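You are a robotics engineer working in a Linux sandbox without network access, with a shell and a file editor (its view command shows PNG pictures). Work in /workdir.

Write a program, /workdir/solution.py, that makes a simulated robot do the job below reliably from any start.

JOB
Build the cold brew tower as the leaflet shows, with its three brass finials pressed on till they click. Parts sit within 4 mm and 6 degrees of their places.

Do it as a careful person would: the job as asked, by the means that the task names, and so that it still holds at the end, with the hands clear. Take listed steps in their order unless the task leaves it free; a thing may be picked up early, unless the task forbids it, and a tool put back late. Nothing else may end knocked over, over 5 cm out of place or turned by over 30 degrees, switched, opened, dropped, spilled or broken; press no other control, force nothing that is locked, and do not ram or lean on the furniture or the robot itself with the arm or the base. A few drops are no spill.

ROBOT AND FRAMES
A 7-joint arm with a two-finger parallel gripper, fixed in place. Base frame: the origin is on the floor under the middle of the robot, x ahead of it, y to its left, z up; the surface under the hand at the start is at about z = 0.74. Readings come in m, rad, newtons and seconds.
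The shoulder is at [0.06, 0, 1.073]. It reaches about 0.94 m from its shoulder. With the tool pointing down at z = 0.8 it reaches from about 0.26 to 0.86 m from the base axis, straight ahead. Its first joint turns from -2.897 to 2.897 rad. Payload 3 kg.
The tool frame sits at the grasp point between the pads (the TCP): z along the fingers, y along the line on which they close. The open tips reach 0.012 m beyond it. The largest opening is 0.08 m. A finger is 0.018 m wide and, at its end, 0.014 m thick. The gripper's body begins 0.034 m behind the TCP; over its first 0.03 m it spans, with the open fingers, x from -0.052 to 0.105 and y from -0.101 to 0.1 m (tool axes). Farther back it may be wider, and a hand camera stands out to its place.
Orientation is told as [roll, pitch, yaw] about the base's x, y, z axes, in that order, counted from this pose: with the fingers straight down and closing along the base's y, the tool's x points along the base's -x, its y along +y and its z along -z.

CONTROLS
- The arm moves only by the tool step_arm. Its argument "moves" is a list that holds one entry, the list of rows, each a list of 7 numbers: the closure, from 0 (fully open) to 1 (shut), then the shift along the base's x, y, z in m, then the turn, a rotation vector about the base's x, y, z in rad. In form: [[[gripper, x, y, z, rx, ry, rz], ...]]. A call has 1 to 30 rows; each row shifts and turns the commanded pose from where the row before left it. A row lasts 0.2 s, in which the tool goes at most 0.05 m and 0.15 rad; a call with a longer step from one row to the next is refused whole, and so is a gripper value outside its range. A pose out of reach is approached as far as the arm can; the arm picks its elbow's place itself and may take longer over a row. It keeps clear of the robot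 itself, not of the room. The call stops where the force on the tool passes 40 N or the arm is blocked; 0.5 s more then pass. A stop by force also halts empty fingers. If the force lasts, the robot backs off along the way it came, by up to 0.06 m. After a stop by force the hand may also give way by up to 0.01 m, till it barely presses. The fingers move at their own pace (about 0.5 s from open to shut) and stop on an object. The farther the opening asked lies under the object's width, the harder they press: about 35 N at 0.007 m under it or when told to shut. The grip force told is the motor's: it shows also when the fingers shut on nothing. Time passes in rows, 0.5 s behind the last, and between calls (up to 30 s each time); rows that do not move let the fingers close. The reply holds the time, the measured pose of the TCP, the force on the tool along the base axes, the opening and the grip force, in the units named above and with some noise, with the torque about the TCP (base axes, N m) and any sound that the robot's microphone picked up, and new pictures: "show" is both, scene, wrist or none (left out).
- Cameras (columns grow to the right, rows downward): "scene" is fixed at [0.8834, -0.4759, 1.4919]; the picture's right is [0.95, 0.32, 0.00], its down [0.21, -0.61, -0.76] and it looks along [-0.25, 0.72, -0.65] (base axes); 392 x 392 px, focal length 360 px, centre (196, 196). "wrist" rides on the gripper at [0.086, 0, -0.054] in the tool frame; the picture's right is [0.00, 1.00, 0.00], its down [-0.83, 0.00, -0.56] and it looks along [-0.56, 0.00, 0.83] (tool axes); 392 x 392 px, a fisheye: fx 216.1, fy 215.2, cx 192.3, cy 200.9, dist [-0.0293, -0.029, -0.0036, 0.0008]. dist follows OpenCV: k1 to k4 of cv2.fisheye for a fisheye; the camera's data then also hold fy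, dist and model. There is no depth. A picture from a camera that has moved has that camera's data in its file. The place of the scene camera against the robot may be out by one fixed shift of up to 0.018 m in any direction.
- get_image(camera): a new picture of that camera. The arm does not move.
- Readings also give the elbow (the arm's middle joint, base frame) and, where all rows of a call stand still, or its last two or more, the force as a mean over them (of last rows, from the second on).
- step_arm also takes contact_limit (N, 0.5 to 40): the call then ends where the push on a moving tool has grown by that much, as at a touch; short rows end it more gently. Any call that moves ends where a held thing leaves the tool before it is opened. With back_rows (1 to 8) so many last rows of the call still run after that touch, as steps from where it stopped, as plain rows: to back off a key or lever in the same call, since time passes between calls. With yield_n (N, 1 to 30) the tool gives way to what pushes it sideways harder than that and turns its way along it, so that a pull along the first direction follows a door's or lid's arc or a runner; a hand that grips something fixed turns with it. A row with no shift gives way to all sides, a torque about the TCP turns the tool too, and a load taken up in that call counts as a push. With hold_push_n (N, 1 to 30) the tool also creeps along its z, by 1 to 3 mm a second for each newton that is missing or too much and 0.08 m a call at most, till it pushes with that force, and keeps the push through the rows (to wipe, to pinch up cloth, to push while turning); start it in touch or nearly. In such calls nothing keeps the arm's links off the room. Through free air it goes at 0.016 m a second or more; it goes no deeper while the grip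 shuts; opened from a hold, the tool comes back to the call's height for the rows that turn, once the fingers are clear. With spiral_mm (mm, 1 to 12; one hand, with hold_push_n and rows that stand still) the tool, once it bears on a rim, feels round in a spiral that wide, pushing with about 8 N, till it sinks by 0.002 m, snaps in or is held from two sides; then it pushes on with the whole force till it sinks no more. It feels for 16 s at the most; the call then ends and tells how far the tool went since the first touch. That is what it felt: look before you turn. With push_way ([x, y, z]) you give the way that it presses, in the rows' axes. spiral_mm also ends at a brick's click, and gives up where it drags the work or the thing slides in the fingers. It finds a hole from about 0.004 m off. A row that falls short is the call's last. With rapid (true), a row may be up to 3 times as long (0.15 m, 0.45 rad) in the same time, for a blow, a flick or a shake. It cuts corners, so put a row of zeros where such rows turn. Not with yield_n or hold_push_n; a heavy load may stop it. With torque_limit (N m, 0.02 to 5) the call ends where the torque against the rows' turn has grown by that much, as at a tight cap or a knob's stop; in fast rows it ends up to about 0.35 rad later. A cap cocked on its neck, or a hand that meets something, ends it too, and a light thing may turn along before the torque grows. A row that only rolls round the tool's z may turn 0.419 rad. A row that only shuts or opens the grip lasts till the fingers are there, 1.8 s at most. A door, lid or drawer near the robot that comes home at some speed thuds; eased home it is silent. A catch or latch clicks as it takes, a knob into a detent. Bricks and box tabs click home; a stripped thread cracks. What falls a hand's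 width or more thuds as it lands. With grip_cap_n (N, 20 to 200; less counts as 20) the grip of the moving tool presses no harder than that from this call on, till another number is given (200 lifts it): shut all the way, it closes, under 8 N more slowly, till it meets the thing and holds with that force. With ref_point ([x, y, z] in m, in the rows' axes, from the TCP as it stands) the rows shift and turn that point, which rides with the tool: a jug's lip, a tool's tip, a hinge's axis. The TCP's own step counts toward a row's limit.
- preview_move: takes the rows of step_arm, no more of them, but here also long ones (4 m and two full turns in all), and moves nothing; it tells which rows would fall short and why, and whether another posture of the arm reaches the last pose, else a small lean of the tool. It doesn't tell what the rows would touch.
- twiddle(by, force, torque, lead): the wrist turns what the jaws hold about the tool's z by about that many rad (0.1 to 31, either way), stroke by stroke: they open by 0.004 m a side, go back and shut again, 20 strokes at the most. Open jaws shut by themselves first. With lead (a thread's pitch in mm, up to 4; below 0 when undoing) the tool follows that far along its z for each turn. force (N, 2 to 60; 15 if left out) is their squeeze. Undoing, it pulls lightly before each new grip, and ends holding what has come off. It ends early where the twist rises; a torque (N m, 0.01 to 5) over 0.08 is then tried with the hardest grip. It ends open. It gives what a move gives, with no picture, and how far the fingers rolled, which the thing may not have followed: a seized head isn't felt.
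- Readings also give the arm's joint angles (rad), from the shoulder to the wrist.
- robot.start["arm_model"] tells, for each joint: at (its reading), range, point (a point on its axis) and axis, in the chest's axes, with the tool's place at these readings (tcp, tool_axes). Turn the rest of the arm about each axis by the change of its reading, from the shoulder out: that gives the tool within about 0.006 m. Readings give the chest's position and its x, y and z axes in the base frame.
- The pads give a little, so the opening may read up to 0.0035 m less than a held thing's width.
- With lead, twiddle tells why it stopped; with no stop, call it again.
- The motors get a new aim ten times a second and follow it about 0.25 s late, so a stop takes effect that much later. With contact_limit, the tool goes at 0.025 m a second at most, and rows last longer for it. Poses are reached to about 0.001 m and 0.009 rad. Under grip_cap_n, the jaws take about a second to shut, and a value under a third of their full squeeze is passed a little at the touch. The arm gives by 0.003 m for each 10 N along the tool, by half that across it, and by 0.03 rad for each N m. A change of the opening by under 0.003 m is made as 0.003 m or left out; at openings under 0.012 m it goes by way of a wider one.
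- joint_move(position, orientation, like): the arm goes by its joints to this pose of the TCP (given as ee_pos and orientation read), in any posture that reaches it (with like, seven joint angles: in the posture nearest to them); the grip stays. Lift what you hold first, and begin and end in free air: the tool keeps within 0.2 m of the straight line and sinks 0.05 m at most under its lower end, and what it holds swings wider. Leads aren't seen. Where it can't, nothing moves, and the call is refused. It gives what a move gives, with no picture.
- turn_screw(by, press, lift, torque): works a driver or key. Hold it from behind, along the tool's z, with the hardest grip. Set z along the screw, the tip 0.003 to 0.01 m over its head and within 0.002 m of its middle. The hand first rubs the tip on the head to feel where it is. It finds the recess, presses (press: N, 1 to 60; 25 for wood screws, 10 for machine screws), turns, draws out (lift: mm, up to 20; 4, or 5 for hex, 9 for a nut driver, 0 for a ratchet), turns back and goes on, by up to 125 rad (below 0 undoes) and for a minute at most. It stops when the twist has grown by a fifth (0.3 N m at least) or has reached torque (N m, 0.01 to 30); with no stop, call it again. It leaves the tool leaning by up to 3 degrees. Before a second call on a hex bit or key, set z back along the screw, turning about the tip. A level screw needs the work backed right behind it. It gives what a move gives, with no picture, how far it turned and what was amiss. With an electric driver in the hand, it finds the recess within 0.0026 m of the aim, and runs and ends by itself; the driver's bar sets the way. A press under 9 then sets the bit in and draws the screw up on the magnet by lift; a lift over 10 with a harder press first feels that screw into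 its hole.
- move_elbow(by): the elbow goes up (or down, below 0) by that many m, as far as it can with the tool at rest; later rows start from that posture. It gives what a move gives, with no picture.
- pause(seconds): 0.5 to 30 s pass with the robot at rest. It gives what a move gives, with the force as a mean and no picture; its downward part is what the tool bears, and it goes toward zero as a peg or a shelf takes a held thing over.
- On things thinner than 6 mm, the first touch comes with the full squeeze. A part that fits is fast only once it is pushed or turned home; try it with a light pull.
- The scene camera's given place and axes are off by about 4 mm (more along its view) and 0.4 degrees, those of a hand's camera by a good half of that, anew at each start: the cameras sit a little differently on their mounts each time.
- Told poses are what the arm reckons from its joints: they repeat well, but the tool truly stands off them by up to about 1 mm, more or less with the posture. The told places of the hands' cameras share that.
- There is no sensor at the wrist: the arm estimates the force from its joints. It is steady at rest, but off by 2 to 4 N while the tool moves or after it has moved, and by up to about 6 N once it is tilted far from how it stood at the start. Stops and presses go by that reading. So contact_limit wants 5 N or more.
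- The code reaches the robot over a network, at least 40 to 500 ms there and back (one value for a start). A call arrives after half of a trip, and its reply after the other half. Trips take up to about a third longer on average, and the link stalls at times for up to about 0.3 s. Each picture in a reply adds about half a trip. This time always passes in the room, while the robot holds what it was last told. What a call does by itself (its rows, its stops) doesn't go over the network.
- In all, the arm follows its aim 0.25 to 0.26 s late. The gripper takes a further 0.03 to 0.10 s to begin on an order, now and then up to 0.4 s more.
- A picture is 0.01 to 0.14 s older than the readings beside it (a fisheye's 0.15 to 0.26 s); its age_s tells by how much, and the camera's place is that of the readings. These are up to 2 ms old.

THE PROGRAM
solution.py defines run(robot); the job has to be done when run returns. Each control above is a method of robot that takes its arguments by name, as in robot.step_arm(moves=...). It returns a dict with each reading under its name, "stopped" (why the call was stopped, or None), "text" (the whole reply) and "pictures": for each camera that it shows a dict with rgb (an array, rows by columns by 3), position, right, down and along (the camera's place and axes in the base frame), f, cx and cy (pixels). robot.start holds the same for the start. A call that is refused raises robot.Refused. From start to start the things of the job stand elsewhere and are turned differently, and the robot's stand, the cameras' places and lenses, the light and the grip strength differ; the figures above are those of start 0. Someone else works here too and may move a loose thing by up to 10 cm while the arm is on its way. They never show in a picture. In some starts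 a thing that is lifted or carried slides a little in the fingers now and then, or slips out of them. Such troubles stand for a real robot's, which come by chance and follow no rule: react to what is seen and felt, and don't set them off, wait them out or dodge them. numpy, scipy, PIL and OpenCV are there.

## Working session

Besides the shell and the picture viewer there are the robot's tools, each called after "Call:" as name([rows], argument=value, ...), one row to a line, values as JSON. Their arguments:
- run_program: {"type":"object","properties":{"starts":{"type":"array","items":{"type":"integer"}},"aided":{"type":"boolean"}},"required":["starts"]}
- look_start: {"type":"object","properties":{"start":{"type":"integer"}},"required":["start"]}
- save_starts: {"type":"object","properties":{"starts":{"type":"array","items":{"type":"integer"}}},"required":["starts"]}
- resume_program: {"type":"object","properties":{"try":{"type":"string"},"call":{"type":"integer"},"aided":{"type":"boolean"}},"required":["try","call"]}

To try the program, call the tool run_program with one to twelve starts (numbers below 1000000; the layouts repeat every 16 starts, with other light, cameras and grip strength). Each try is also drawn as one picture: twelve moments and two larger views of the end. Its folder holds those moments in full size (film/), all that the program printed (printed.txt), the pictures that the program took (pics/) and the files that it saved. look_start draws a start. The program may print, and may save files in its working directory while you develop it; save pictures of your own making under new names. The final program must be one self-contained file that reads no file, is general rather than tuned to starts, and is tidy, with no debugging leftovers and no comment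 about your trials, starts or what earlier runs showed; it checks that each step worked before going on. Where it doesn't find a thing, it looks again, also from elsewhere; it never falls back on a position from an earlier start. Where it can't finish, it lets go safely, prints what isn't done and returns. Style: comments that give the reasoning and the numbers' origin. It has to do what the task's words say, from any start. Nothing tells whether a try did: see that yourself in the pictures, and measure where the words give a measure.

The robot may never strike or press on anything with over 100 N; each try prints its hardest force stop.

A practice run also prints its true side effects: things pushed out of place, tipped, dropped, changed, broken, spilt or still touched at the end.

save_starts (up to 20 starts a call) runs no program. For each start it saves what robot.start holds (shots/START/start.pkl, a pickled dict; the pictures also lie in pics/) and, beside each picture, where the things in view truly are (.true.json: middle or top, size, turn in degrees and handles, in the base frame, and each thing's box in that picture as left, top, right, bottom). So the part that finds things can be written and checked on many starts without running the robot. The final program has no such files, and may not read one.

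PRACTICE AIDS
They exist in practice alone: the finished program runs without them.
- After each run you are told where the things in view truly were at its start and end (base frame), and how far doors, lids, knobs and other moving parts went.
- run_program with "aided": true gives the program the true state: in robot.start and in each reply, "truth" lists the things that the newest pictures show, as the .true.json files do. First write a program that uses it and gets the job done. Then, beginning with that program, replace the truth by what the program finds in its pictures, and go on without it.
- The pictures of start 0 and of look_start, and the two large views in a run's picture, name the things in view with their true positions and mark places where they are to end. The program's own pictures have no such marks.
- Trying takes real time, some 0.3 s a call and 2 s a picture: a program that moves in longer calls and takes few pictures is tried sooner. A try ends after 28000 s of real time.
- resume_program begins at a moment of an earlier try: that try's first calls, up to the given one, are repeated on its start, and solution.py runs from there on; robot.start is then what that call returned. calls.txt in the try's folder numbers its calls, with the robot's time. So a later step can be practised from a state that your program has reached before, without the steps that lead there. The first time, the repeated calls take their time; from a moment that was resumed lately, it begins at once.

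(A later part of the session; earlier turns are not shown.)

```bash
cd /workdir && cat src/d_room.py
```

```text
# --------------------------------------------------------------------------
# Where the hand may go: reach, clearance, grips and routes.
# --------------------------------------------------------------------------

CAMERA_AHEAD = 0.086        # the wrist camera stands out this far along the tool's x
WRIST_REACH = 0.708         # shoulder to wrist; the links add up to 0.719
TWISTS = (-1.85, 3.4)       # tool yaw less azimuth that the last joint allows, 0.2 to spare
AMPLE = 0.012               # clearance beyond which a grip gets no better
TIGHT = 0.003               # least clearance that is accepted


def cross(a, b):
    return np.array([a[1] * b[2] - a[2] * b[1], a[2] * b[0] - a[0] * b[2], a[0] * b[1] - a[1] * b[0]])


def angle_about(axis, start, end):
    return np.arctan2(cross(start, end) @ axis, start @ end)


@dataclass
class Pose:
    """A pose of the tool.  At twist 0 the camera is on the robot's side of the
    fingers; a positive pitch raises the camera and tips the fingers toward it.
    The tool never rolls, so the pads stay flat on upright sides."""
    tcp: np.ndarray
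    yaw: float
    pitch: float = 0.0

    @property
    def axes(self):
        return turn(self.yaw, self.pitch) @ FINGERS_DOWN

    @property
    def twist(self):
        """Counted within the last joint's travel, so it is unambiguous."""
        middle = np.mean(TWISTS)
        return middle + wrap(self.yaw - polar(self.tcp)[1] - middle)

    def moved(self, shift):
        return replace(self, tcp=self.tcp + shift)

    def at_height(self, z):
        return self.moved((z - self.tcp[2]) * UP)

    @cached_property
    def links(self):
        """Wrist and elbow, the wrist's cross axis and the forearm's axis, with the
        elbow at its highest.  From the arm's model: the wrist lies 0.207 behind
        the TCP and 0.088 aside, the links are 0.327 and 0.393 long, and the
        forearm's axis passes 0.21 rad over the elbow."""
        fingers, azimuth, dip = self.axes[:, 2], polar(self.tcp)[1], 0.5
        for _ in range(4):
            ahead, level = turn(azimuth, dip).T[:2]
            left = cross(ahead, fingers)
            if ahead @ fingers > 0.85 and left @ level < 0:    # the wrist bends back rather than rolling over
                left = -left
            left += 0.01 * (level - fingers * (level @ fingers))
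            left /= np.linalg.norm(left)
            wrist = self.tcp - 0.207 * fingers - 0.088 * cross(fingers, left)
            (r, azimuth), rise = polar(wrist), wrist[2] - SHOULDER[2]
            length = min(np.hypot(r, rise), 0.719)
            dip = 0.21 - np.arctan2(rise, r) + np.arccos(min((length ** 2 + 0.393 ** 2 - 0.327 ** 2) / (2 * length * 0.393), 1))
        return wrist, wrist - 0.393 * turn(azimuth, dip - 0.21)[:, 0], left, turn(azimuth, dip)[:, 0]

    @property
    def wrist_angles(self):
        """The angles of the last three joints."""
        wrist, _, left, ahead = self.links
        across, fingers, level = self.axes[:, 1], self.axes[:, 2], heading(polar(wrist)[1] + np.pi / 2)
        return (angle_about(ahead, level, left), angle_about(left, ahead, fingers),
                wrap(angle_about(fingers, left, across) + self.twist) - self.twist)

    def overreach(self):
        return np.linalg.norm(self.links[0] - SHOULDER) - WRIST_REACH

    def possible(self):
        if self.overreach() > 0 or polar(self.links[0])[0] < 0.17:    # nearer, the hand meets the robot's column
            return False
        # A wrist that is nearly straight cannot tilt sideways; it bends back by 0.57 at most.
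        roll, bend, spin = self.wrist_angles
        return (abs(roll) < (1.8 if bend > 0.45 else 0.4) and bend > -0.35
                and TWISTS[0] <= min(self.twist, -spin) and max(self.twist, -spin) <= TWISTS[1])

    def within_reach(self):
        pose = self
        while pose.overreach() > 0 and polar(pose.tcp)[0] > 0.3:
            pose = pose.moved(-heading(polar(pose.tcp)[1]) * (pose.overreach() + 0.001))
        return pose


def facing(tcp, twist, pitch=0.0):
    return Pose(np.array(tcp, float), polar(tcp)[1] + twist, pitch)


def box_points(x, y, z, step=0.007):
    """Points on the faces of a box, as balls of no size."""
    axes = [np.linspace(*limits, int(np.ceil(abs(limits[1] - limits[0]) / step)) + 1) for limits in (x, y, z)]
    grid = np.stack(np.meshgrid(*axes, [0.0], indexing="ij"), -1)[:, :, :, 0]
    skin = np.ones(grid.shape[:3], bool)
    skin[1:-1, 1:-1, 1:-1] = False
    return grid[skin]


# The hand in tool axes as balls (x, y, z, r), from the data sheet and from
# scene pictures: body, its thicker top, a box at the back, the camera with its
# stalk, then the arm's last link and the handle on it.
HAND = np.vstack([box_points((-0.021, 0.021), (-0.101, 0.101), (-0.035, -0.065), 0.009),
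                  box_points((-0.028, 0.028), (-0.101, 0.101), (-0.08, -0.115), 0.014),
                  box_points((-0.053, -0.028), (-0.016, 0.016), (-0.048, -0.09), 0.009),
                  box_points((0.07, 0.112), (-0.016, 0.016), (-0.048, -0.09), 0.009),
                  [[0.045, 0, -0.1, 0.018], [0.07, 0, -0.095, 0.018], [0, 0, -0.15, 0.048],
                   [0, -0.06, -0.14, 0.036], [0, 0, -0.21, 0.06]]])
FINGER = np.vstack([box_points((-0.010, 0.010), (0, 0.015), (0.0127, -0.008), 0.005),
                    box_points((-0.011, 0.011), (0.002, 0.022), (-0.014, -0.019), 0.006),
                    box_points((-0.011, 0.011), (0.002, 0.027), (-0.025, -0.035), 0.006)])


def hand_balls(opening, held=None):
    """The hand with its fingers, and with the part that it holds (in tool axes)."""
    finger = FINGER + [0, opening / 2, 0, 0]
    balls = [HAND, finger, finger * [1, -1, 1, 1]]
    for x, y, r, bottom, top in held.shape.solid if held else ():
        # Rings up the side, and more under the bottom, where a pin could strike.
        rings = [(r, z) for z in np.linspace(bottom, top, 2 + int((top - bottom) / 0.015))]
        for radius, z in rings + [(radius, bottom) for radius in np.arange(r - 0.009, 0, -0.009)]:
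            points = held.point(heading(np.linspace(0, 2 * np.pi, 6 + int(radius / 0.002), False)) * radius + [x, y, z])
            balls.append(np.c_[points, np.zeros(len(points))])
    return np.vstack(balls)


# The forearm as balls (to the left of the wrist, back from it, r), from scene
# pictures.  It holds the wrist by a wide plate on its left.
FOREARM = np.array([[0, 0, 0.056], [0.04, 0, 0.06], [0.08, 0, 0.06], [0.095, 0.05, 0.042], [0.09, 0.09, 0.036],
                    [0.08, 0.135, 0.036], [0.05, 0.18, 0.046], [0, 0.22, 0.062], [0, 0.28, 0.062], [0, 0.34, 0.07]])
SWAY = 0.012      # how far the forearm strays from the model with the elbow set right,
DRIFT = 0.032     # and after a long way, on which the elbow drifts aside


def forearm_balls(pose, slack):
    wrist, _, left, ahead = pose.links
    return np.c_[wrist + FOREARM[:, :1] * left - FOREARM[:, 1:2] * ahead, FOREARM[:, 2] + slack]


class Room:
    """The fixed surroundings: the leaflet, and the wall behind the table."""

    def __init__(self, table_map, leaflet):
        self.cells, self.inland, self.leaflet = table_map.cells, table_map.inland(), leaflet
        self.caution = 0.0    # more room is left after each unforeseen contact

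    def from_edge(self, points):
        cell = (points[..., :2] - self.cells[0, 0, :2]) / CELL
        return sample(self.inland, np.clip(cell, 0, len(self.inland) - 1))

    def from_leaflet(self, points):
        if self.leaflet is None:
            return np.ones(points.shape[:-1])
        inward, aside, up = np.moveaxis((points - self.leaflet.at) @ self.leaflet.axes, -1, 0)
        # A sheet that rises at 60 degrees to 0.26; its ends are known less well.
        return np.max([0.5 * up - 0.866 * inward - 0.003, np.abs(aside) - LEAFLET_HALF - 0.015, up - 0.27], 0)

    def clearance(self, pose, balls, cylinders, slack=SWAY):
        """Least distance from hand and forearm to the cylinders and the room."""
        balls = np.vstack([np.c_[balls[:, :3] @ pose.axes.T + pose.tcp, balls[:, 3]], forearm_balls(pose, slack + self.caution)])
        points, radii = balls[:, :3], balls[:, 3]
        bulk = np.r_[:len(HAND), -len(FOREARM):0]    # only fingers and part are meant to come near the table
        least = min((self.from_leaflet(points) - radii).min(), (points[bulk, 2] - radii[bulk]).min() - TABLE)
        far = np.hypot(*(points - SHOULDER)[:, :2].T) > 0.9    # only there can the table end at a wall
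        if far.any():
            least = min(least, (self.from_edge(points[far]) - radii[far]).min())
        low = points[:, 2] - radii < cylinders[:, 4].max(initial=0) + 0.05
        if low.any():
            points, radii = points[low].astype(np.float32), radii[low]
            corner = np.abs(cylinders[:, :2] - pose.tcp[:2]).max(1) - cylinders[:, 2]
            x, y, r, bottom, top = cylinders[(corner < 0.22) | (cylinders[:, 4] > TABLE + 0.1)].T[:, :, None].astype(np.float32)
            out = np.hypot(points[:, 0] - x, points[:, 1] - y) - r
            over = np.maximum(points[:, 2] - top, bottom - points[:, 2])
            gaps = np.hypot(np.maximum(out, 0), np.maximum(over, 0)) + np.minimum(np.maximum(out, over), 0)
            least = (gaps - radii).min(initial=least)
        return least

    def shaft(self, pose, rise, balls, cylinders):
        """Least clearance on the way straight up from a pose."""
        if not pose.possible() or not pose.moved(rise * UP).possible():
            return -1.0
        least = 1.0
        for lift in np.linspace(0, rise, 2 + int(rise / 0.02)):
            least = min(least, self.clearance(pose.moved(lift * UP), balls, cylinders))
            if least < 0:
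                break
        return least

    def route(self, start, goal, balls, cylinders):
        """Legs of poses from start to goal: up, across and down, as low as is
        safe, and bowed toward the robot if the tower is in the way."""
        ends = [(pose, min(self.clearance(pose, balls, cylinders), 0.02)) for pose in (start, goal)]

        def spare(pose, slack):
            # 25 mm are wanted in passing; near the ends, what the ends allow.
            wanted = min([0.025 + self.caution]
                         + [gap - 0.002 + 0.3 * (apart(pose.tcp, end.tcp) + 0.1 * abs(wrap(pose.yaw - end.yaw)))
                            for end, gap in ends])
            return self.clearance(pose, balls, cylinders, slack) - wanted

        lowest, best = max(start.tcp[2], goal.tcp[2]), (-np.inf, None)
        far = apart(start.tcp, goal.tcp) > 0.11
        slacks = SWAY, DRIFT if far or abs(start.twist - goal.twist) > 0.3 else SWAY, SWAY
        if far:
            # Loose parts may be moved unseen, so long ways lead over the tallest (0.08).
            lowest = max(lowest, TABLE + 0.095 - min((balls[:, :3] @ pose.axes[2]).min() for pose in (start, goal)))
        options = [(height, bow) for height in np.arange(lowest, max(lowest, 1.25) + 0.01, 0.025) for bow in (0, 0.12, 0.3)]
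        for height, bow in sorted(options, key=lambda option: option[0] + 0.6 * option[1]):
            high = start.at_height(height), goal.at_height(height)
            legs = [sweep(start, high[0]), sweep(*high, bow), sweep(high[1], goal)]
            worst = np.inf
            for pose, slack in ((pose, slack) for leg, slack in zip(legs, slacks) for pose in leg):
                worst = min(worst, spare(pose, slack))
                if worst < best[0]:
                    break
            if worst >= 0:
                return legs
            best = max(best, (worst, legs), key=lambda b: b[0])
        if best[0] < -0.012:
            raise Trouble("no clear way for the hand")
        return best[1]


def sweep(start, goal, bow=0.0):
    """Poses round the shoulder from start to goal, 2.5 cm or 0.1 rad apart."""
    first, last = (np.array([*polar(pose.tcp), pose.tcp[2], pose.twist, pose.pitch]) for pose in (start, goal))
    change = np.abs(last - first)
    length = np.linalg.norm(change[:3] * [1, max(first[0], last[0]), 1]) + 2 * bow
    count = int(np.ceil(max(length / 0.025, (change[1] + change[3] + change[4]) / 0.1) - 1e-6))
    poses = []
    for share in np.arange(1, count + 1) / max(count, 1):
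        r, azimuth, z, twist, pitch = first + share * (last - first)
        r = max(r - bow * np.sin(np.pi * share), min(r, 0.36))
        poses.append(Pose(heading(azimuth) * r + [*SHOULDER[:2], z], azimuth + twist, pitch).within_reach())
    return poses


@dataclass
class Grip:
    """How the tool stands to a part while that is upright.  arm is, for a shelf,
    the angle of the gripped arm from the tool's yaw.  Round parts are taken at
    their middle, or with the TCP a little behind it; a lying one maybe lower
    down than usual."""
    kind: str
    pitch: float
    arm: float = 0.0
    behind: float = 0.0
    lower: float = 0.0

    @property
    def opening(self):
        return SHAPES[self.kind].width + 0.010    # 5 mm a side to come down with

    @property
    def hold(self):
        """Height of the pads' middle over the part's foot: as low as the fingertips
        may go, with the part's top still 3 mm from the palm."""
        shape = SHAPES[self.kind]
        r = max(r for _, _, r, _, top in shape.solid if top > shape.height - 0.002)
        by_palm = shape.height - (0.035 - r * abs(np.sin(self.pitch))) / np.cos(self.pitch)
        return max(shape.tips + tips_under_pads(self.pitch) - self.lower, by_palm)

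    def pose(self, part, yaw):
        lean = lean_toward(part, yaw)
        pads = part.point([0, 0, self.hold]) + self.behind * heading(yaw)
        if part.lying:    # the fingertips stay 1 mm over what it lies on
            pads[2] += max(tips_under_pads(self.pitch + lean) + 0.001 - part.shape.width / 2, 0)
        if self.kind == "shelf":
            pads += 0.053 * heading(yaw + self.arm)    # between the ring and the arm's hole
        # The middle of the pads lies 0.003 beyond the TCP.
        return Pose(pads + 0.003 * turn(yaw, self.pitch + lean)[:, 2], yaw, self.pitch + lean)

    def poses(self, part):
        if part.lying:
            yaws = part.yaw + np.array([0, np.pi])
        elif self.kind == "shelf":
            yaws = part.yaw + THIRDS - self.arm
        else:
            yaws = polar(part.at)[1] + np.arange(-10, 20) * np.pi / 18
        return [self.pose(part, yaw) for yaw in yaws]


def tips_under_pads(pitch):
    """The fingertips end 0.0097 beyond the middle of the pads and are 0.018 wide."""
    return 0.0097 * np.cos(pitch) + 0.009 * abs(np.sin(pitch))


def lean_toward(part, yaw):
    """The pitch that a tool with this yaw needs to follow a lying part's lean."""
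    return np.arctan2(part.axes[:, 2] @ heading(yaw), part.axes[2, 2]) if part.lying else 0.0


def in_tool(part, tcp, axes):
    return replace(part, at=(part.at - tcp) @ axes, axes=axes.T @ part.axes)


def in_room(held, tcp, axes):
    return replace(held, at=tcp + axes @ held.at, axes=axes @ held.axes)
```

```bash
cd /workdir && cat src/f_plan.py src/g_bench.py
```

```text
# --------------------------------------------------------------------------
# The leaflet, and which part to take how.
# --------------------------------------------------------------------------

@dataclass
class Step:
    """One part to be set down.  Its gates are the heights of its foot over the
    seat at which it has to be lined up before it goes lower."""
    name: str
    kind: str
    hosts: tuple           # names of the parts that it sits on
    spot: tuple            # where its foot goes, in a host's frame
    gates: tuple
    caged: bool = False    # the hand has to reach down between the walnut posts
    guide: str = None      # a part to aim by where the host itself shows badly
    threads: str = None    # a rod that goes through its hole at the first gate
    place: Part = None     # the seat, if that is not on the tower

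    def seat(self, tower):
        if self.place:
            return self.place
        points = np.array([tower[name].point(self.spot) for name in self.hosts])
        middle, yaw = points.mean(0), tower["base"].yaw
        if len(points) == 3:
            yaw += np.mean(wrap(np.arctan2(*(points - middle)[:, 1::-1].T) - yaw, THIRDS[1]))
        return Part(self.kind, middle, turn(yaw), built=True)


def setting_down(place):
    """The step that stands a part on the table, or back into the rack."""
    return Step(f"{place.kind}, set aside", place.kind, (), (), (0.02 * place.racked,), place=place)


def leaflet_steps():
    """The leaflet's pictures 2 to 13.  Heights follow from the parts' sizes; the
    first gate of a caged part is where the hand's body passes the pins."""
    walnut, beech = (tuple(f"{wood} post {n}" for n in (1, 2, 3)) for wood in ("walnut", "beech"))
    return [*(Step(name, "walnut post", ("base",), (*way[:2] * PITCH, 0.010), (0.016,))
              for name, way in zip(walnut, heading(THIRDS))),
            Step("coaster", "coaster", ("base",), (0, 0, 0.022), (0.097, 0.004), caged=True),
            Step("carafe", "carafe", ("coaster",), (0, 0, 0.012), (0.041, 0.004), caged=True),
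            Step("white lid", "white lid", ("carafe",), (0, 0, 0.066), (0.018, 0.006), caged=True),
            Step("lower shelf", "shelf", walnut, (0, 0, 0.136), (0.026,)),
            Step("grounds glass", "grounds glass", ("lower shelf",), (0, 0, -0.008), (0.020,)),
            Step("filter", "filter", ("grounds glass",), (0, 0, 0.005), (0.051, 0.017)),
            Step("red lid", "red lid", ("grounds glass",), (0, 0, 0.050), (0.035, 0.006), threads="filter"),
            *(Step(name, "beech post", (under,), (0, 0, 0.148), (0.014,), guide="lower shelf")
              for name, under in zip(beech, walnut)),
            Step("upper shelf", "shelf", beech, (0, 0, 0.100), (0.022,)),
            *(Step(f"finial {n}", "finial", (under,), (0, 0, 0.112), (0.010,), guide="upper shelf")
              for n, under in enumerate(beech, 1)),
            Step("water glass", "water glass", ("upper shelf",), (0, 0, -0.008), (0.020,)),
            Step("needle", "needle", ("water glass",), (0, 0, 0.005), (0.070, 0.015)),
            Step("blue lid", "blue lid", ("water glass",), (0, 0, 0.069), (0.041, 0.006), threads="needle")]


PITCHES = np.radians([0, 10, -10, 18, -18, 26, -26, 34, -34, 42, -42])
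STEEP = np.radians(22)    # with more tilt than this the camera sees the seat badly
HOVER = 0.012             # a part is looked at this far over each gate


def loose(kind, parts):
    return [part for part in parts if part.kind == kind and not part.built]


def without(parts, *some):
    return [part for part in parts if part not in some]


def lift_for(part):
    """From the grip up to where the fingertips are over the part, and a part
    from the rack is out of its hole."""
    return max(part.shape.height - part.shape.tips + 0.012, 0.034 * part.racked)


class Planner:
    def __init__(self, room, steps):
        self.room, self.steps = room, steps

    def best_pose(self, grip, part, cylinders, rise, near=0.0):
        """The tool's pose on the part with the most room, and its merit."""
        balls, best = hand_balls(grip.opening), (-np.inf, None)
        poses = [grip.pose(part.at, yaw) for yaw in grip.yaws(part)]
        for pose in sorted(poses, key=lambda pose: abs(pose.twist - near)):
            cost = 0.0004 * abs(pose.twist - near)
            if AMPLE - cost <= best[0]:
                break
            room = self.room.shaft(pose, rise, balls, cylinders)
            if room >= TIGHT and min(room, AMPLE) - cost > best[0]:
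                best = min(room, AMPLE) - cost, pose
        return best

    def seat_pose(self, grip, step, seat, cylinders, near=0.0):
        if step.caged:
            # The hand fits only with its camera in a gap and its back to a post,
            # turned by 0.03 in favour of its thicker end.
            poses = [grip.pose(seat.at, yaw) for yaw in seat.yaw + THIRDS + 0.03]
            return AMPLE, min((pose for pose in poses if pose.possible()), key=lambda pose: abs(pose.twist - 0.3))
        # The fingertips are meant to come close over what the part sits on.
        merit, pose = self.best_pose(grip, replace(seat, at=seat.at + 0.008 * UP), cylinders, step.gates[0] + HOVER, near)
        return merit, pose and pose.moved(-0.008 * UP)

    def plan(self, candidates, parts, step=None, seat=None, margin=0.0):
        """The best part, grip and pose to take one of the candidates with, such
        that the same grip also serves at the seat.  None if there is none."""
        best = (-np.inf, None)
        for part in candidates:
            cylinders = cylinders_of(without(parts, part)) + [0, 0, margin, 0, margin]
            if step and step.caged:
                grips = [Grip(part.kind, 0.0, behind=0.003)]
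            else:
                grips = [Grip(part.kind, pitch, arm) for pitch in PITCHES
                         for arm in ((0, np.pi) if part.kind == "shelf" else (0,))]
            for grip in grips:
                # Upright grips hold best, and a shelf is best held under the camera.
                cost = 0.008 * abs(grip.pitch) + 0.001 * grip.arm
                if AMPLE - cost <= best[0]:
                    continue
                merit, pose = self.best_pose(grip, part, cylinders, lift_for(part))
                if pose and step:
                    merit = min(merit, self.seat_pose(grip, step, seat, cylinders)[0])
                if merit - cost > best[0]:
                    best = merit - cost, (part, grip, pose)
        return best[1]

    def foreseen(self, tower):
        """The tower as it will stand in the end."""
        tower = dict(tower)
        for step in self.steps:
            if step.name not in tower:
                tower[step.name] = step.seat(tower)
        return tower

    def parking_place(self, part, grip, parts, tower):
        """A spot within easy reach where the part can be set down with this grip
        and taken again upright when the tower stands."""
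        cells = self.room.cells[::10, ::10].reshape(-1, 3)
        now = cylinders_of(without(parts, part))
        later = np.vstack([now, cylinders_of(self.foreseen(tower).values())])
        gaps = (np.hypot(*(cells[:, None, :2] - later[:, :2]).T) - later[:, 2:3]).min(0)
        size = np.abs(np.array(part.shape.solid)[:, :3]).sum(1).max()
        room = np.min([gaps, self.room.from_edge(cells) - 0.02, self.room.from_leaflet(cells)], 0) - size
        reach = np.hypot(*(cells - SHOULDER)[:, :2].T)
        merit = np.minimum(room, 0.07) - 0.03 * np.hypot(*(cells - part.at)[:, :2].T)
        usable = np.flatnonzero((room > 0.015) & (reach > 0.38) & (reach < 0.74))
        for index in usable[np.argsort(-merit[usable])][:150]:
            for yaw in (np.arange(4) * np.pi / 6 if part.kind == "shelf" else (0.0,)):
                spot = standing(part.kind, cells[index], yaw)
                if (self.best_pose(replace(grip, pitch=0.0), spot, later, 0.06)[0] > 0.008
                        and self.best_pose(grip, spot, now, 0.04)[0] > 0.008):
                    return spot
        raise Trouble(f"no free spot for the {part.kind}")

    def in_the_way(self, parts, tower, parked):
        """A loose part that should be moved now: one that could not be taken at
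        its turn, because it is too far for an upright grip, behind the tower or
        hemmed in; or else the neighbour that hems it in."""
        seats, then = self.foreseen(tower), list(parts)
        for step in self.steps:
            if step.name in tower:
                continue
            candidates = loose(step.kind, then)
            plan = self.plan(candidates, then, step, seats[step.name], margin=0.002)
            movable = [part for part in then if part.kind in LOOSE_KINDS and not part.built and part not in parked]
            if plan and abs(plan[1].pitch) > STEEP and plan[0] in movable and self.plan([plan[0]], parts):
                return plan[0]
            if plan is None:
                for part in (part for part in candidates if part in movable):
                    if self.plan([part], parts):
                        return part
                for part in sorted(movable, key=lambda part: apart(part.at, candidates[0].at))[:5]:
                    if part not in candidates and self.plan([part], parts) and self.plan(candidates, without(then, part)):
                        return part
            then = without(then, plan[0] if plan else candidates[0]) + [seats[step.name]]
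        return None


# --------------------------------------------------------------------------
# Moving about the table and keeping track of what stands on it.
# --------------------------------------------------------------------------

FOUND = 0.55    # map score from which a find is believed
SEEN = 0.33      # share of an outline that must lie on edges


class Bench:
    def __init__(self, robot):
        self.arm = Arm(robot)
        self.start = robot.start
        self.mount = np.zeros(7)
        self.room = None
        self.parts = []       # all that stands on the table or in the tower
        self.tower = {}       # name -> part, for what is built
        self.held = None      # the part in the hand, in tool axes
        self.lost = None      # a part that has fallen and is yet to be found
        self.way_out = None   # height to rise to before the hand may go sideways
        self.changed = True   # loose parts have moved since the last planning

    def besides(self, *parts):
        """All that could hide the given parts."""
        return without(self.parts, *parts) + ([self.held_part()] if self.held else [])

    def balls(self):
        return hand_balls(max(self.arm.opening, FULL_OPENING * (1 - self.arm.closure)), self.held)

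    def held_part(self):
        return in_room(self.held, self.arm.tcp, self.arm.axes)

    def attempt(self, poses, **options):
        """A move that may be stopped; returns why.  Losing the part is trouble."""
        why = self.arm.move(poses, **options)
        if self.held and (self.arm.opening < 0.6 * self.held.shape.width or "left the tool" in (why or "")):
            self.lost = standing(self.held.kind, self.held_part().at)
            self.parts.append(self.lost)
            self.held = None
            raise Trouble(f"the {self.lost.kind} slipped out of the fingers")
        return why

    def go(self, poses, **options):
        why = self.attempt(poses, **options)
        if why:
            raise Trouble(why)

    def rise(self, pose):
        """Straight up to the pose's height.  After a push, the first try only
        takes the load off, as the commanded pose lies deep."""
        for _ in range(3):
            if self.arm.tcp[2] < pose.tcp[2] - 0.002:
                self.go([replace(pose, tcp=self.arm.pose.at_height(pose.tcp[2]).tcp)], step=0.006)

    def follow(self, path, **options):
        """Go along a path through free air, and 5 cm back if something is there."""
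        start = self.arm.pose
        why = self.attempt(path, **options)
        if why:
            path = [start] + path
            reached = np.argmin([np.linalg.norm(pose.tcp - self.arm.tcp) + 0.1 * abs(wrap(pose.yaw - self.arm.pose.yaw))
                                 for pose in path])
            self.attempt(path[max(reached - 2, 0):max(reached, 1)][::-1], step=0.01)
            self.room.caution += 0.01
            raise Trouble(why)

    def travel(self, goal, **options):
        """Go to a free pose round whatever is in the way."""
        if self.way_out:
            self.rise(self.arm.pose.at_height(self.way_out))
            self.way_out = None
        up, across, down = self.room.route(self.arm.pose, goal, self.balls(), cylinders_of(self.parts))
        # A repeated pose makes a still row, which keeps the arm from cutting the corner.
        path = up + up[-1:] + across + across[-1:]
        if len(across) > 4:
            self.follow(path)
            self.arm.straighten()
            path = []
        self.follow(path + down + [goal], **options)

    def view(self):
        return View(self.arm.reply, "wrist", self.mount)

    def look(self, pose=None):
        """A wrist picture; it is up to 0.26 s old, so the arm rests first."""
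        if pose is None:
            self.go([], rest=1, show="wrist")
        else:
            self.travel(pose, rest=2, show="wrist")
        return self.view()

    def outlook(self, pose, over, lowest):
        """A free pose like the given one, but higher and with the camera as
        nearly over the point as may be: from above, an error in height does not
        turn into one in position."""
        balls, cylinders = self.balls(), cylinders_of(self.parts)
        camera = pose.tcp + pose.axes @ [CAMERA_AHEAD, 0, -0.054]
        options = [(share, lift) for share in (1, 0.7, 0.4, 0) for lift in np.arange(0, 0.2, 0.015)]
        for share, lift in sorted(options, key=lambda option: option[1] - 0.12 * option[0]):
            shift = share * (over - camera) * [1, 1, 0] if over is not None else 0
            found = pose.at_height(lowest + lift).moved(shift)
            if found.possible() and self.room.clearance(found, balls, cylinders) > 0.01:
                return found
        return pose.at_height(lowest + 0.1).within_reach()

    # ---- the survey ----

    def scan(self, stops):
        """Pictures from 0.25 over the table, which is above all loose parts."""
        views = []
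        for r, azimuth, twist in stops:
            pose = facing(heading(azimuth) * r + [*SHOULDER[:2], TABLE + 0.25], twist)
            self.go(sweep(self.arm.pose, pose), rest=2, show="wrist")
            views.append(self.view())
        self.arm.straighten()
        return views

    def survey(self):
        """Find the base, calibrate the camera on it and map everything else."""
        views = [View(self.start, camera, self.mount) for camera in ("scene", "wrist")]
        base, score = TableMap(views, SHOULDER, 0.9).find("base", [])
        if score < FOUND:
            views = self.scan((0.55, azimuth, 0) for azimuth in np.arange(1.8, -1.9, -0.6))
            base, score = TableMap(views, SHOULDER, 0.9).find("base", [])
        if score < FOUND:
            raise Trouble("the base is nowhere to be seen")
        fan = polar(base.at)[1] + np.linspace(0.75, -0.75, 5)
        views = self.scan([(0.42, azimuth, 0) for azimuth in fan] + [(0.66, azimuth, 0) for azimuth in fan[::-1]]
                          + [(0.70, azimuth, np.pi) for azimuth in fan])

        base, _ = TableMap(views, base.at, 0.2).find("base", [])
        middle = base.point([[0, 0, 0.026]])
        near = [view for view in views if apart(view.eye, base.at) < 0.27 and view.shows(view.project(middle))[0]]
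        self.mount, base, support = calibrate(near, self.base_in(near, base, []), [], self.mount, 1.0)
        DEV.note("calibrated", self.mount * 1e3, base.at, base.yaw, support)  #dev
        if support < SEEN:
            raise Trouble("the base's outline does not fit the pictures")
        for view in views:
            view.remount(self.mount)
        self.tower["base"] = base = replace(base, built=True)
        self.map_table(views, base)

    @staticmethod
    def base_in(views, base, others):
        """The base's exact place, from a rough one, and the turn at which three
        spots on the pitch circle are darker than the wood round them."""
        nearest = min(views, key=lambda view: apart(view.eye, base.at))
        found, _ = measure([nearest], base, others, (0.01, 0.01, 0.01, 0, 0, 0),
                           [(0, span(0.012, 0.002)), (1, span(0.012, 0.002)), (2, span(0.008, 0.004))])
        red = np.log(nearest.rgb[..., 0] + 6)
        spots = cv2.GaussianBlur(red, (0, 0), 1.5) - cv2.GaussianBlur(red, (0, 0), 5)
        yaws = span(np.pi / 3, 0.01)
        holes = found.point(heading(yaws[:, None] + THIRDS) * PITCH + 0.026 * UP)
        return standing("base", found.at, found.yaw + yaws[sample(spots, nearest.project(holes)).sum(1).argmin()])

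    def refine_mount(self):
        """Views of the base from four sides and two heights pin the camera's
        mount down at working distance."""
        base, views = self.tower["base"], []
        stops = [(np.pi, 0.2), (np.pi, 0.09), (np.pi / 2, 0.09), (0, 0.09), (-np.pi / 2, 0.09), (0, 0.2)]
        for _ in range(3 * len(stops)):
            twist, height = stops[len(views)]
            pose = facing(base.at, twist)
            views.append(self.look(self.outlook(pose.moved(0.05 * heading(pose.yaw)), None, TABLE + height)))
            if not self.locate(replace(base), views[-1], self.besides(base)):
                self.find_again(base)
                views = []
            if len(views) == len(stops):
                self.mount, found, support = calibrate(views, base, self.besides(base), self.mount, 0.5)
                DEV.note("calibrated", self.mount * 1e3, found.at, found.yaw, support)  #dev
                base.at, base.axes = found.at, found.axes
                return
        raise Trouble("the base did not stay where it was seen")

    def map_table(self, views, base):
        table = TableMap(views, base.at, 0.6)
        leaflet, score = table.find("leaflet", [])
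        self.room = Room(table, leaflet if score > 0.4 else None)
        self.parts = [base]
        for kind in ["rack"] + LOOSE_KINDS:
            part, score = table.find(kind, self.parts)
            DEV.note("found", kind, part.at, round(score, 2))  #dev
            self.parts.append(part)
            if kind == "rack":
                self.parts += self.rack_contents(part, views)

    def rack_contents(self, rack, views):
        """The rack's outline fits either way round; its posts tell which."""
        views = sorted(views, key=lambda view: apart(view.eye, rack.at))[:4]
        found, _ = measure(views, rack, [], (0.005, 0.005, 0, 0, 0, 0.05),
                           [(0, span(0.008, 0.002)), (1, span(0.008, 0.002)), (5, span(0.08, 0.02))])
        rack.at, rack.axes = found.at, found.axes
        best = (-1, [])
        for flip in (1, -1):
            posts = [Part(kind, rack.point(np.multiply(spot, (flip, flip, 1))), np.eye(3), racked=True)
                     for kind, spot in RACK_PLACES]
            support = np.mean([measure(views, post, [rack], (0.001, 0.001, 0, 0, 0, 0))[1] for post in posts])
            DEV.note("rack", flip, support)  #dev
            best = max(best, (support, posts), key=lambda b: b[0])
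        return best[1]

    # ---- keeping track ----

    @staticmethod
    def locate(part, view, others, tag="locate"):
        """Measure a standing part in a close view; False if it is not there."""
        search = [(0, span(0.007, 0.001)), (1, span(0.007, 0.001))]
        spread = [0.004, 0.004, 0.0006, 0, 0, 0]
        if part.kind in ("shelf", "base"):
            search, spread[5] = search + [(5, span(0.06, 0.03))], 0.05
        found, support = measure([view], part, others, spread, search)
        DEV.fit(tag, view, part, found, support, others)  #dev
        if support >= SEEN:
            part.at, part.axes = np.r_[found.at[:2], part.at[2]], found.axes
        return support >= SEEN

    def check_neighbours(self, part, view):
        """Make sure that the loose parts round this one are still where they were,
        as the hand is about to pass close by them.  True if they are."""
        for other in without(self.parts, part):
            if other.kind in LOOSE_KINDS and not other.built and apart(other.at, part.at) < 0.2 \
                    and in_sight(view, other, self.besides(other)) > 0.45 \
                    and not self.locate(replace(other), view, self.besides(other), "beside"):
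                before = other.at
                self.find_again(other)
                if apart(before, other.at) > 0.005:
                    return False
        return True

    def find_again(self, part):
        """Someone has moved the part, or the base or rack that it stands in: look
        down on the neighbourhood, from up to three sides."""
        if part.built:
            group = list(self.tower.values())
        elif part.racked:
            group = loose("rack", self.parts) + [other for other in self.parts if other.racked]
        else:
            group = [part]
        carrier, others, views = replace(group[0]), without(self.parts, *group), []
        lowest = max(cylinders_of(group)[:, 4].max() + 0.06, TABLE + 0.18) + (self.held.shape.tips if self.held else 0)
        for twist in (self.arm.pose.twist, 0.0, np.pi):
            views.append(self.look(self.outlook(facing(carrier.at, twist).within_reach(), carrier.at, lowest)))
            found, score = TableMap(views, carrier.at, 0.2).find(carrier.kind, others)
            DEV.note("again", carrier.kind, found.at, score)  #dev
            if score >= FOUND:
                break
        else:
            raise Trouble(f"the {carrier.kind} is not near where it was")
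        if carrier.kind == "base":
            found = self.base_in(views, replace(found, axes=carrier.axes), others)
        period = {"base": THIRDS[1], "shelf": THIRDS[1], "rack": np.pi}.get(carrier.kind)
        found.axes = turn(carrier.yaw + (wrap(found.yaw - carrier.yaw, period) if period else 0.0))
        carry_along(group, carrier, found)
        self.changed |= apart(carrier.at, found.at) > 0.01


def carry_along(group, before, after):
    """Move the parts of a group over the table as one of them has moved."""
    rotation, origin, goal = turn(after.yaw - before.yaw), before.at, np.r_[after.at[:2], before.at[2]]
    for member in group:
        member.at, member.axes = goal + rotation @ (member.at - origin), rotation @ member.axes
```

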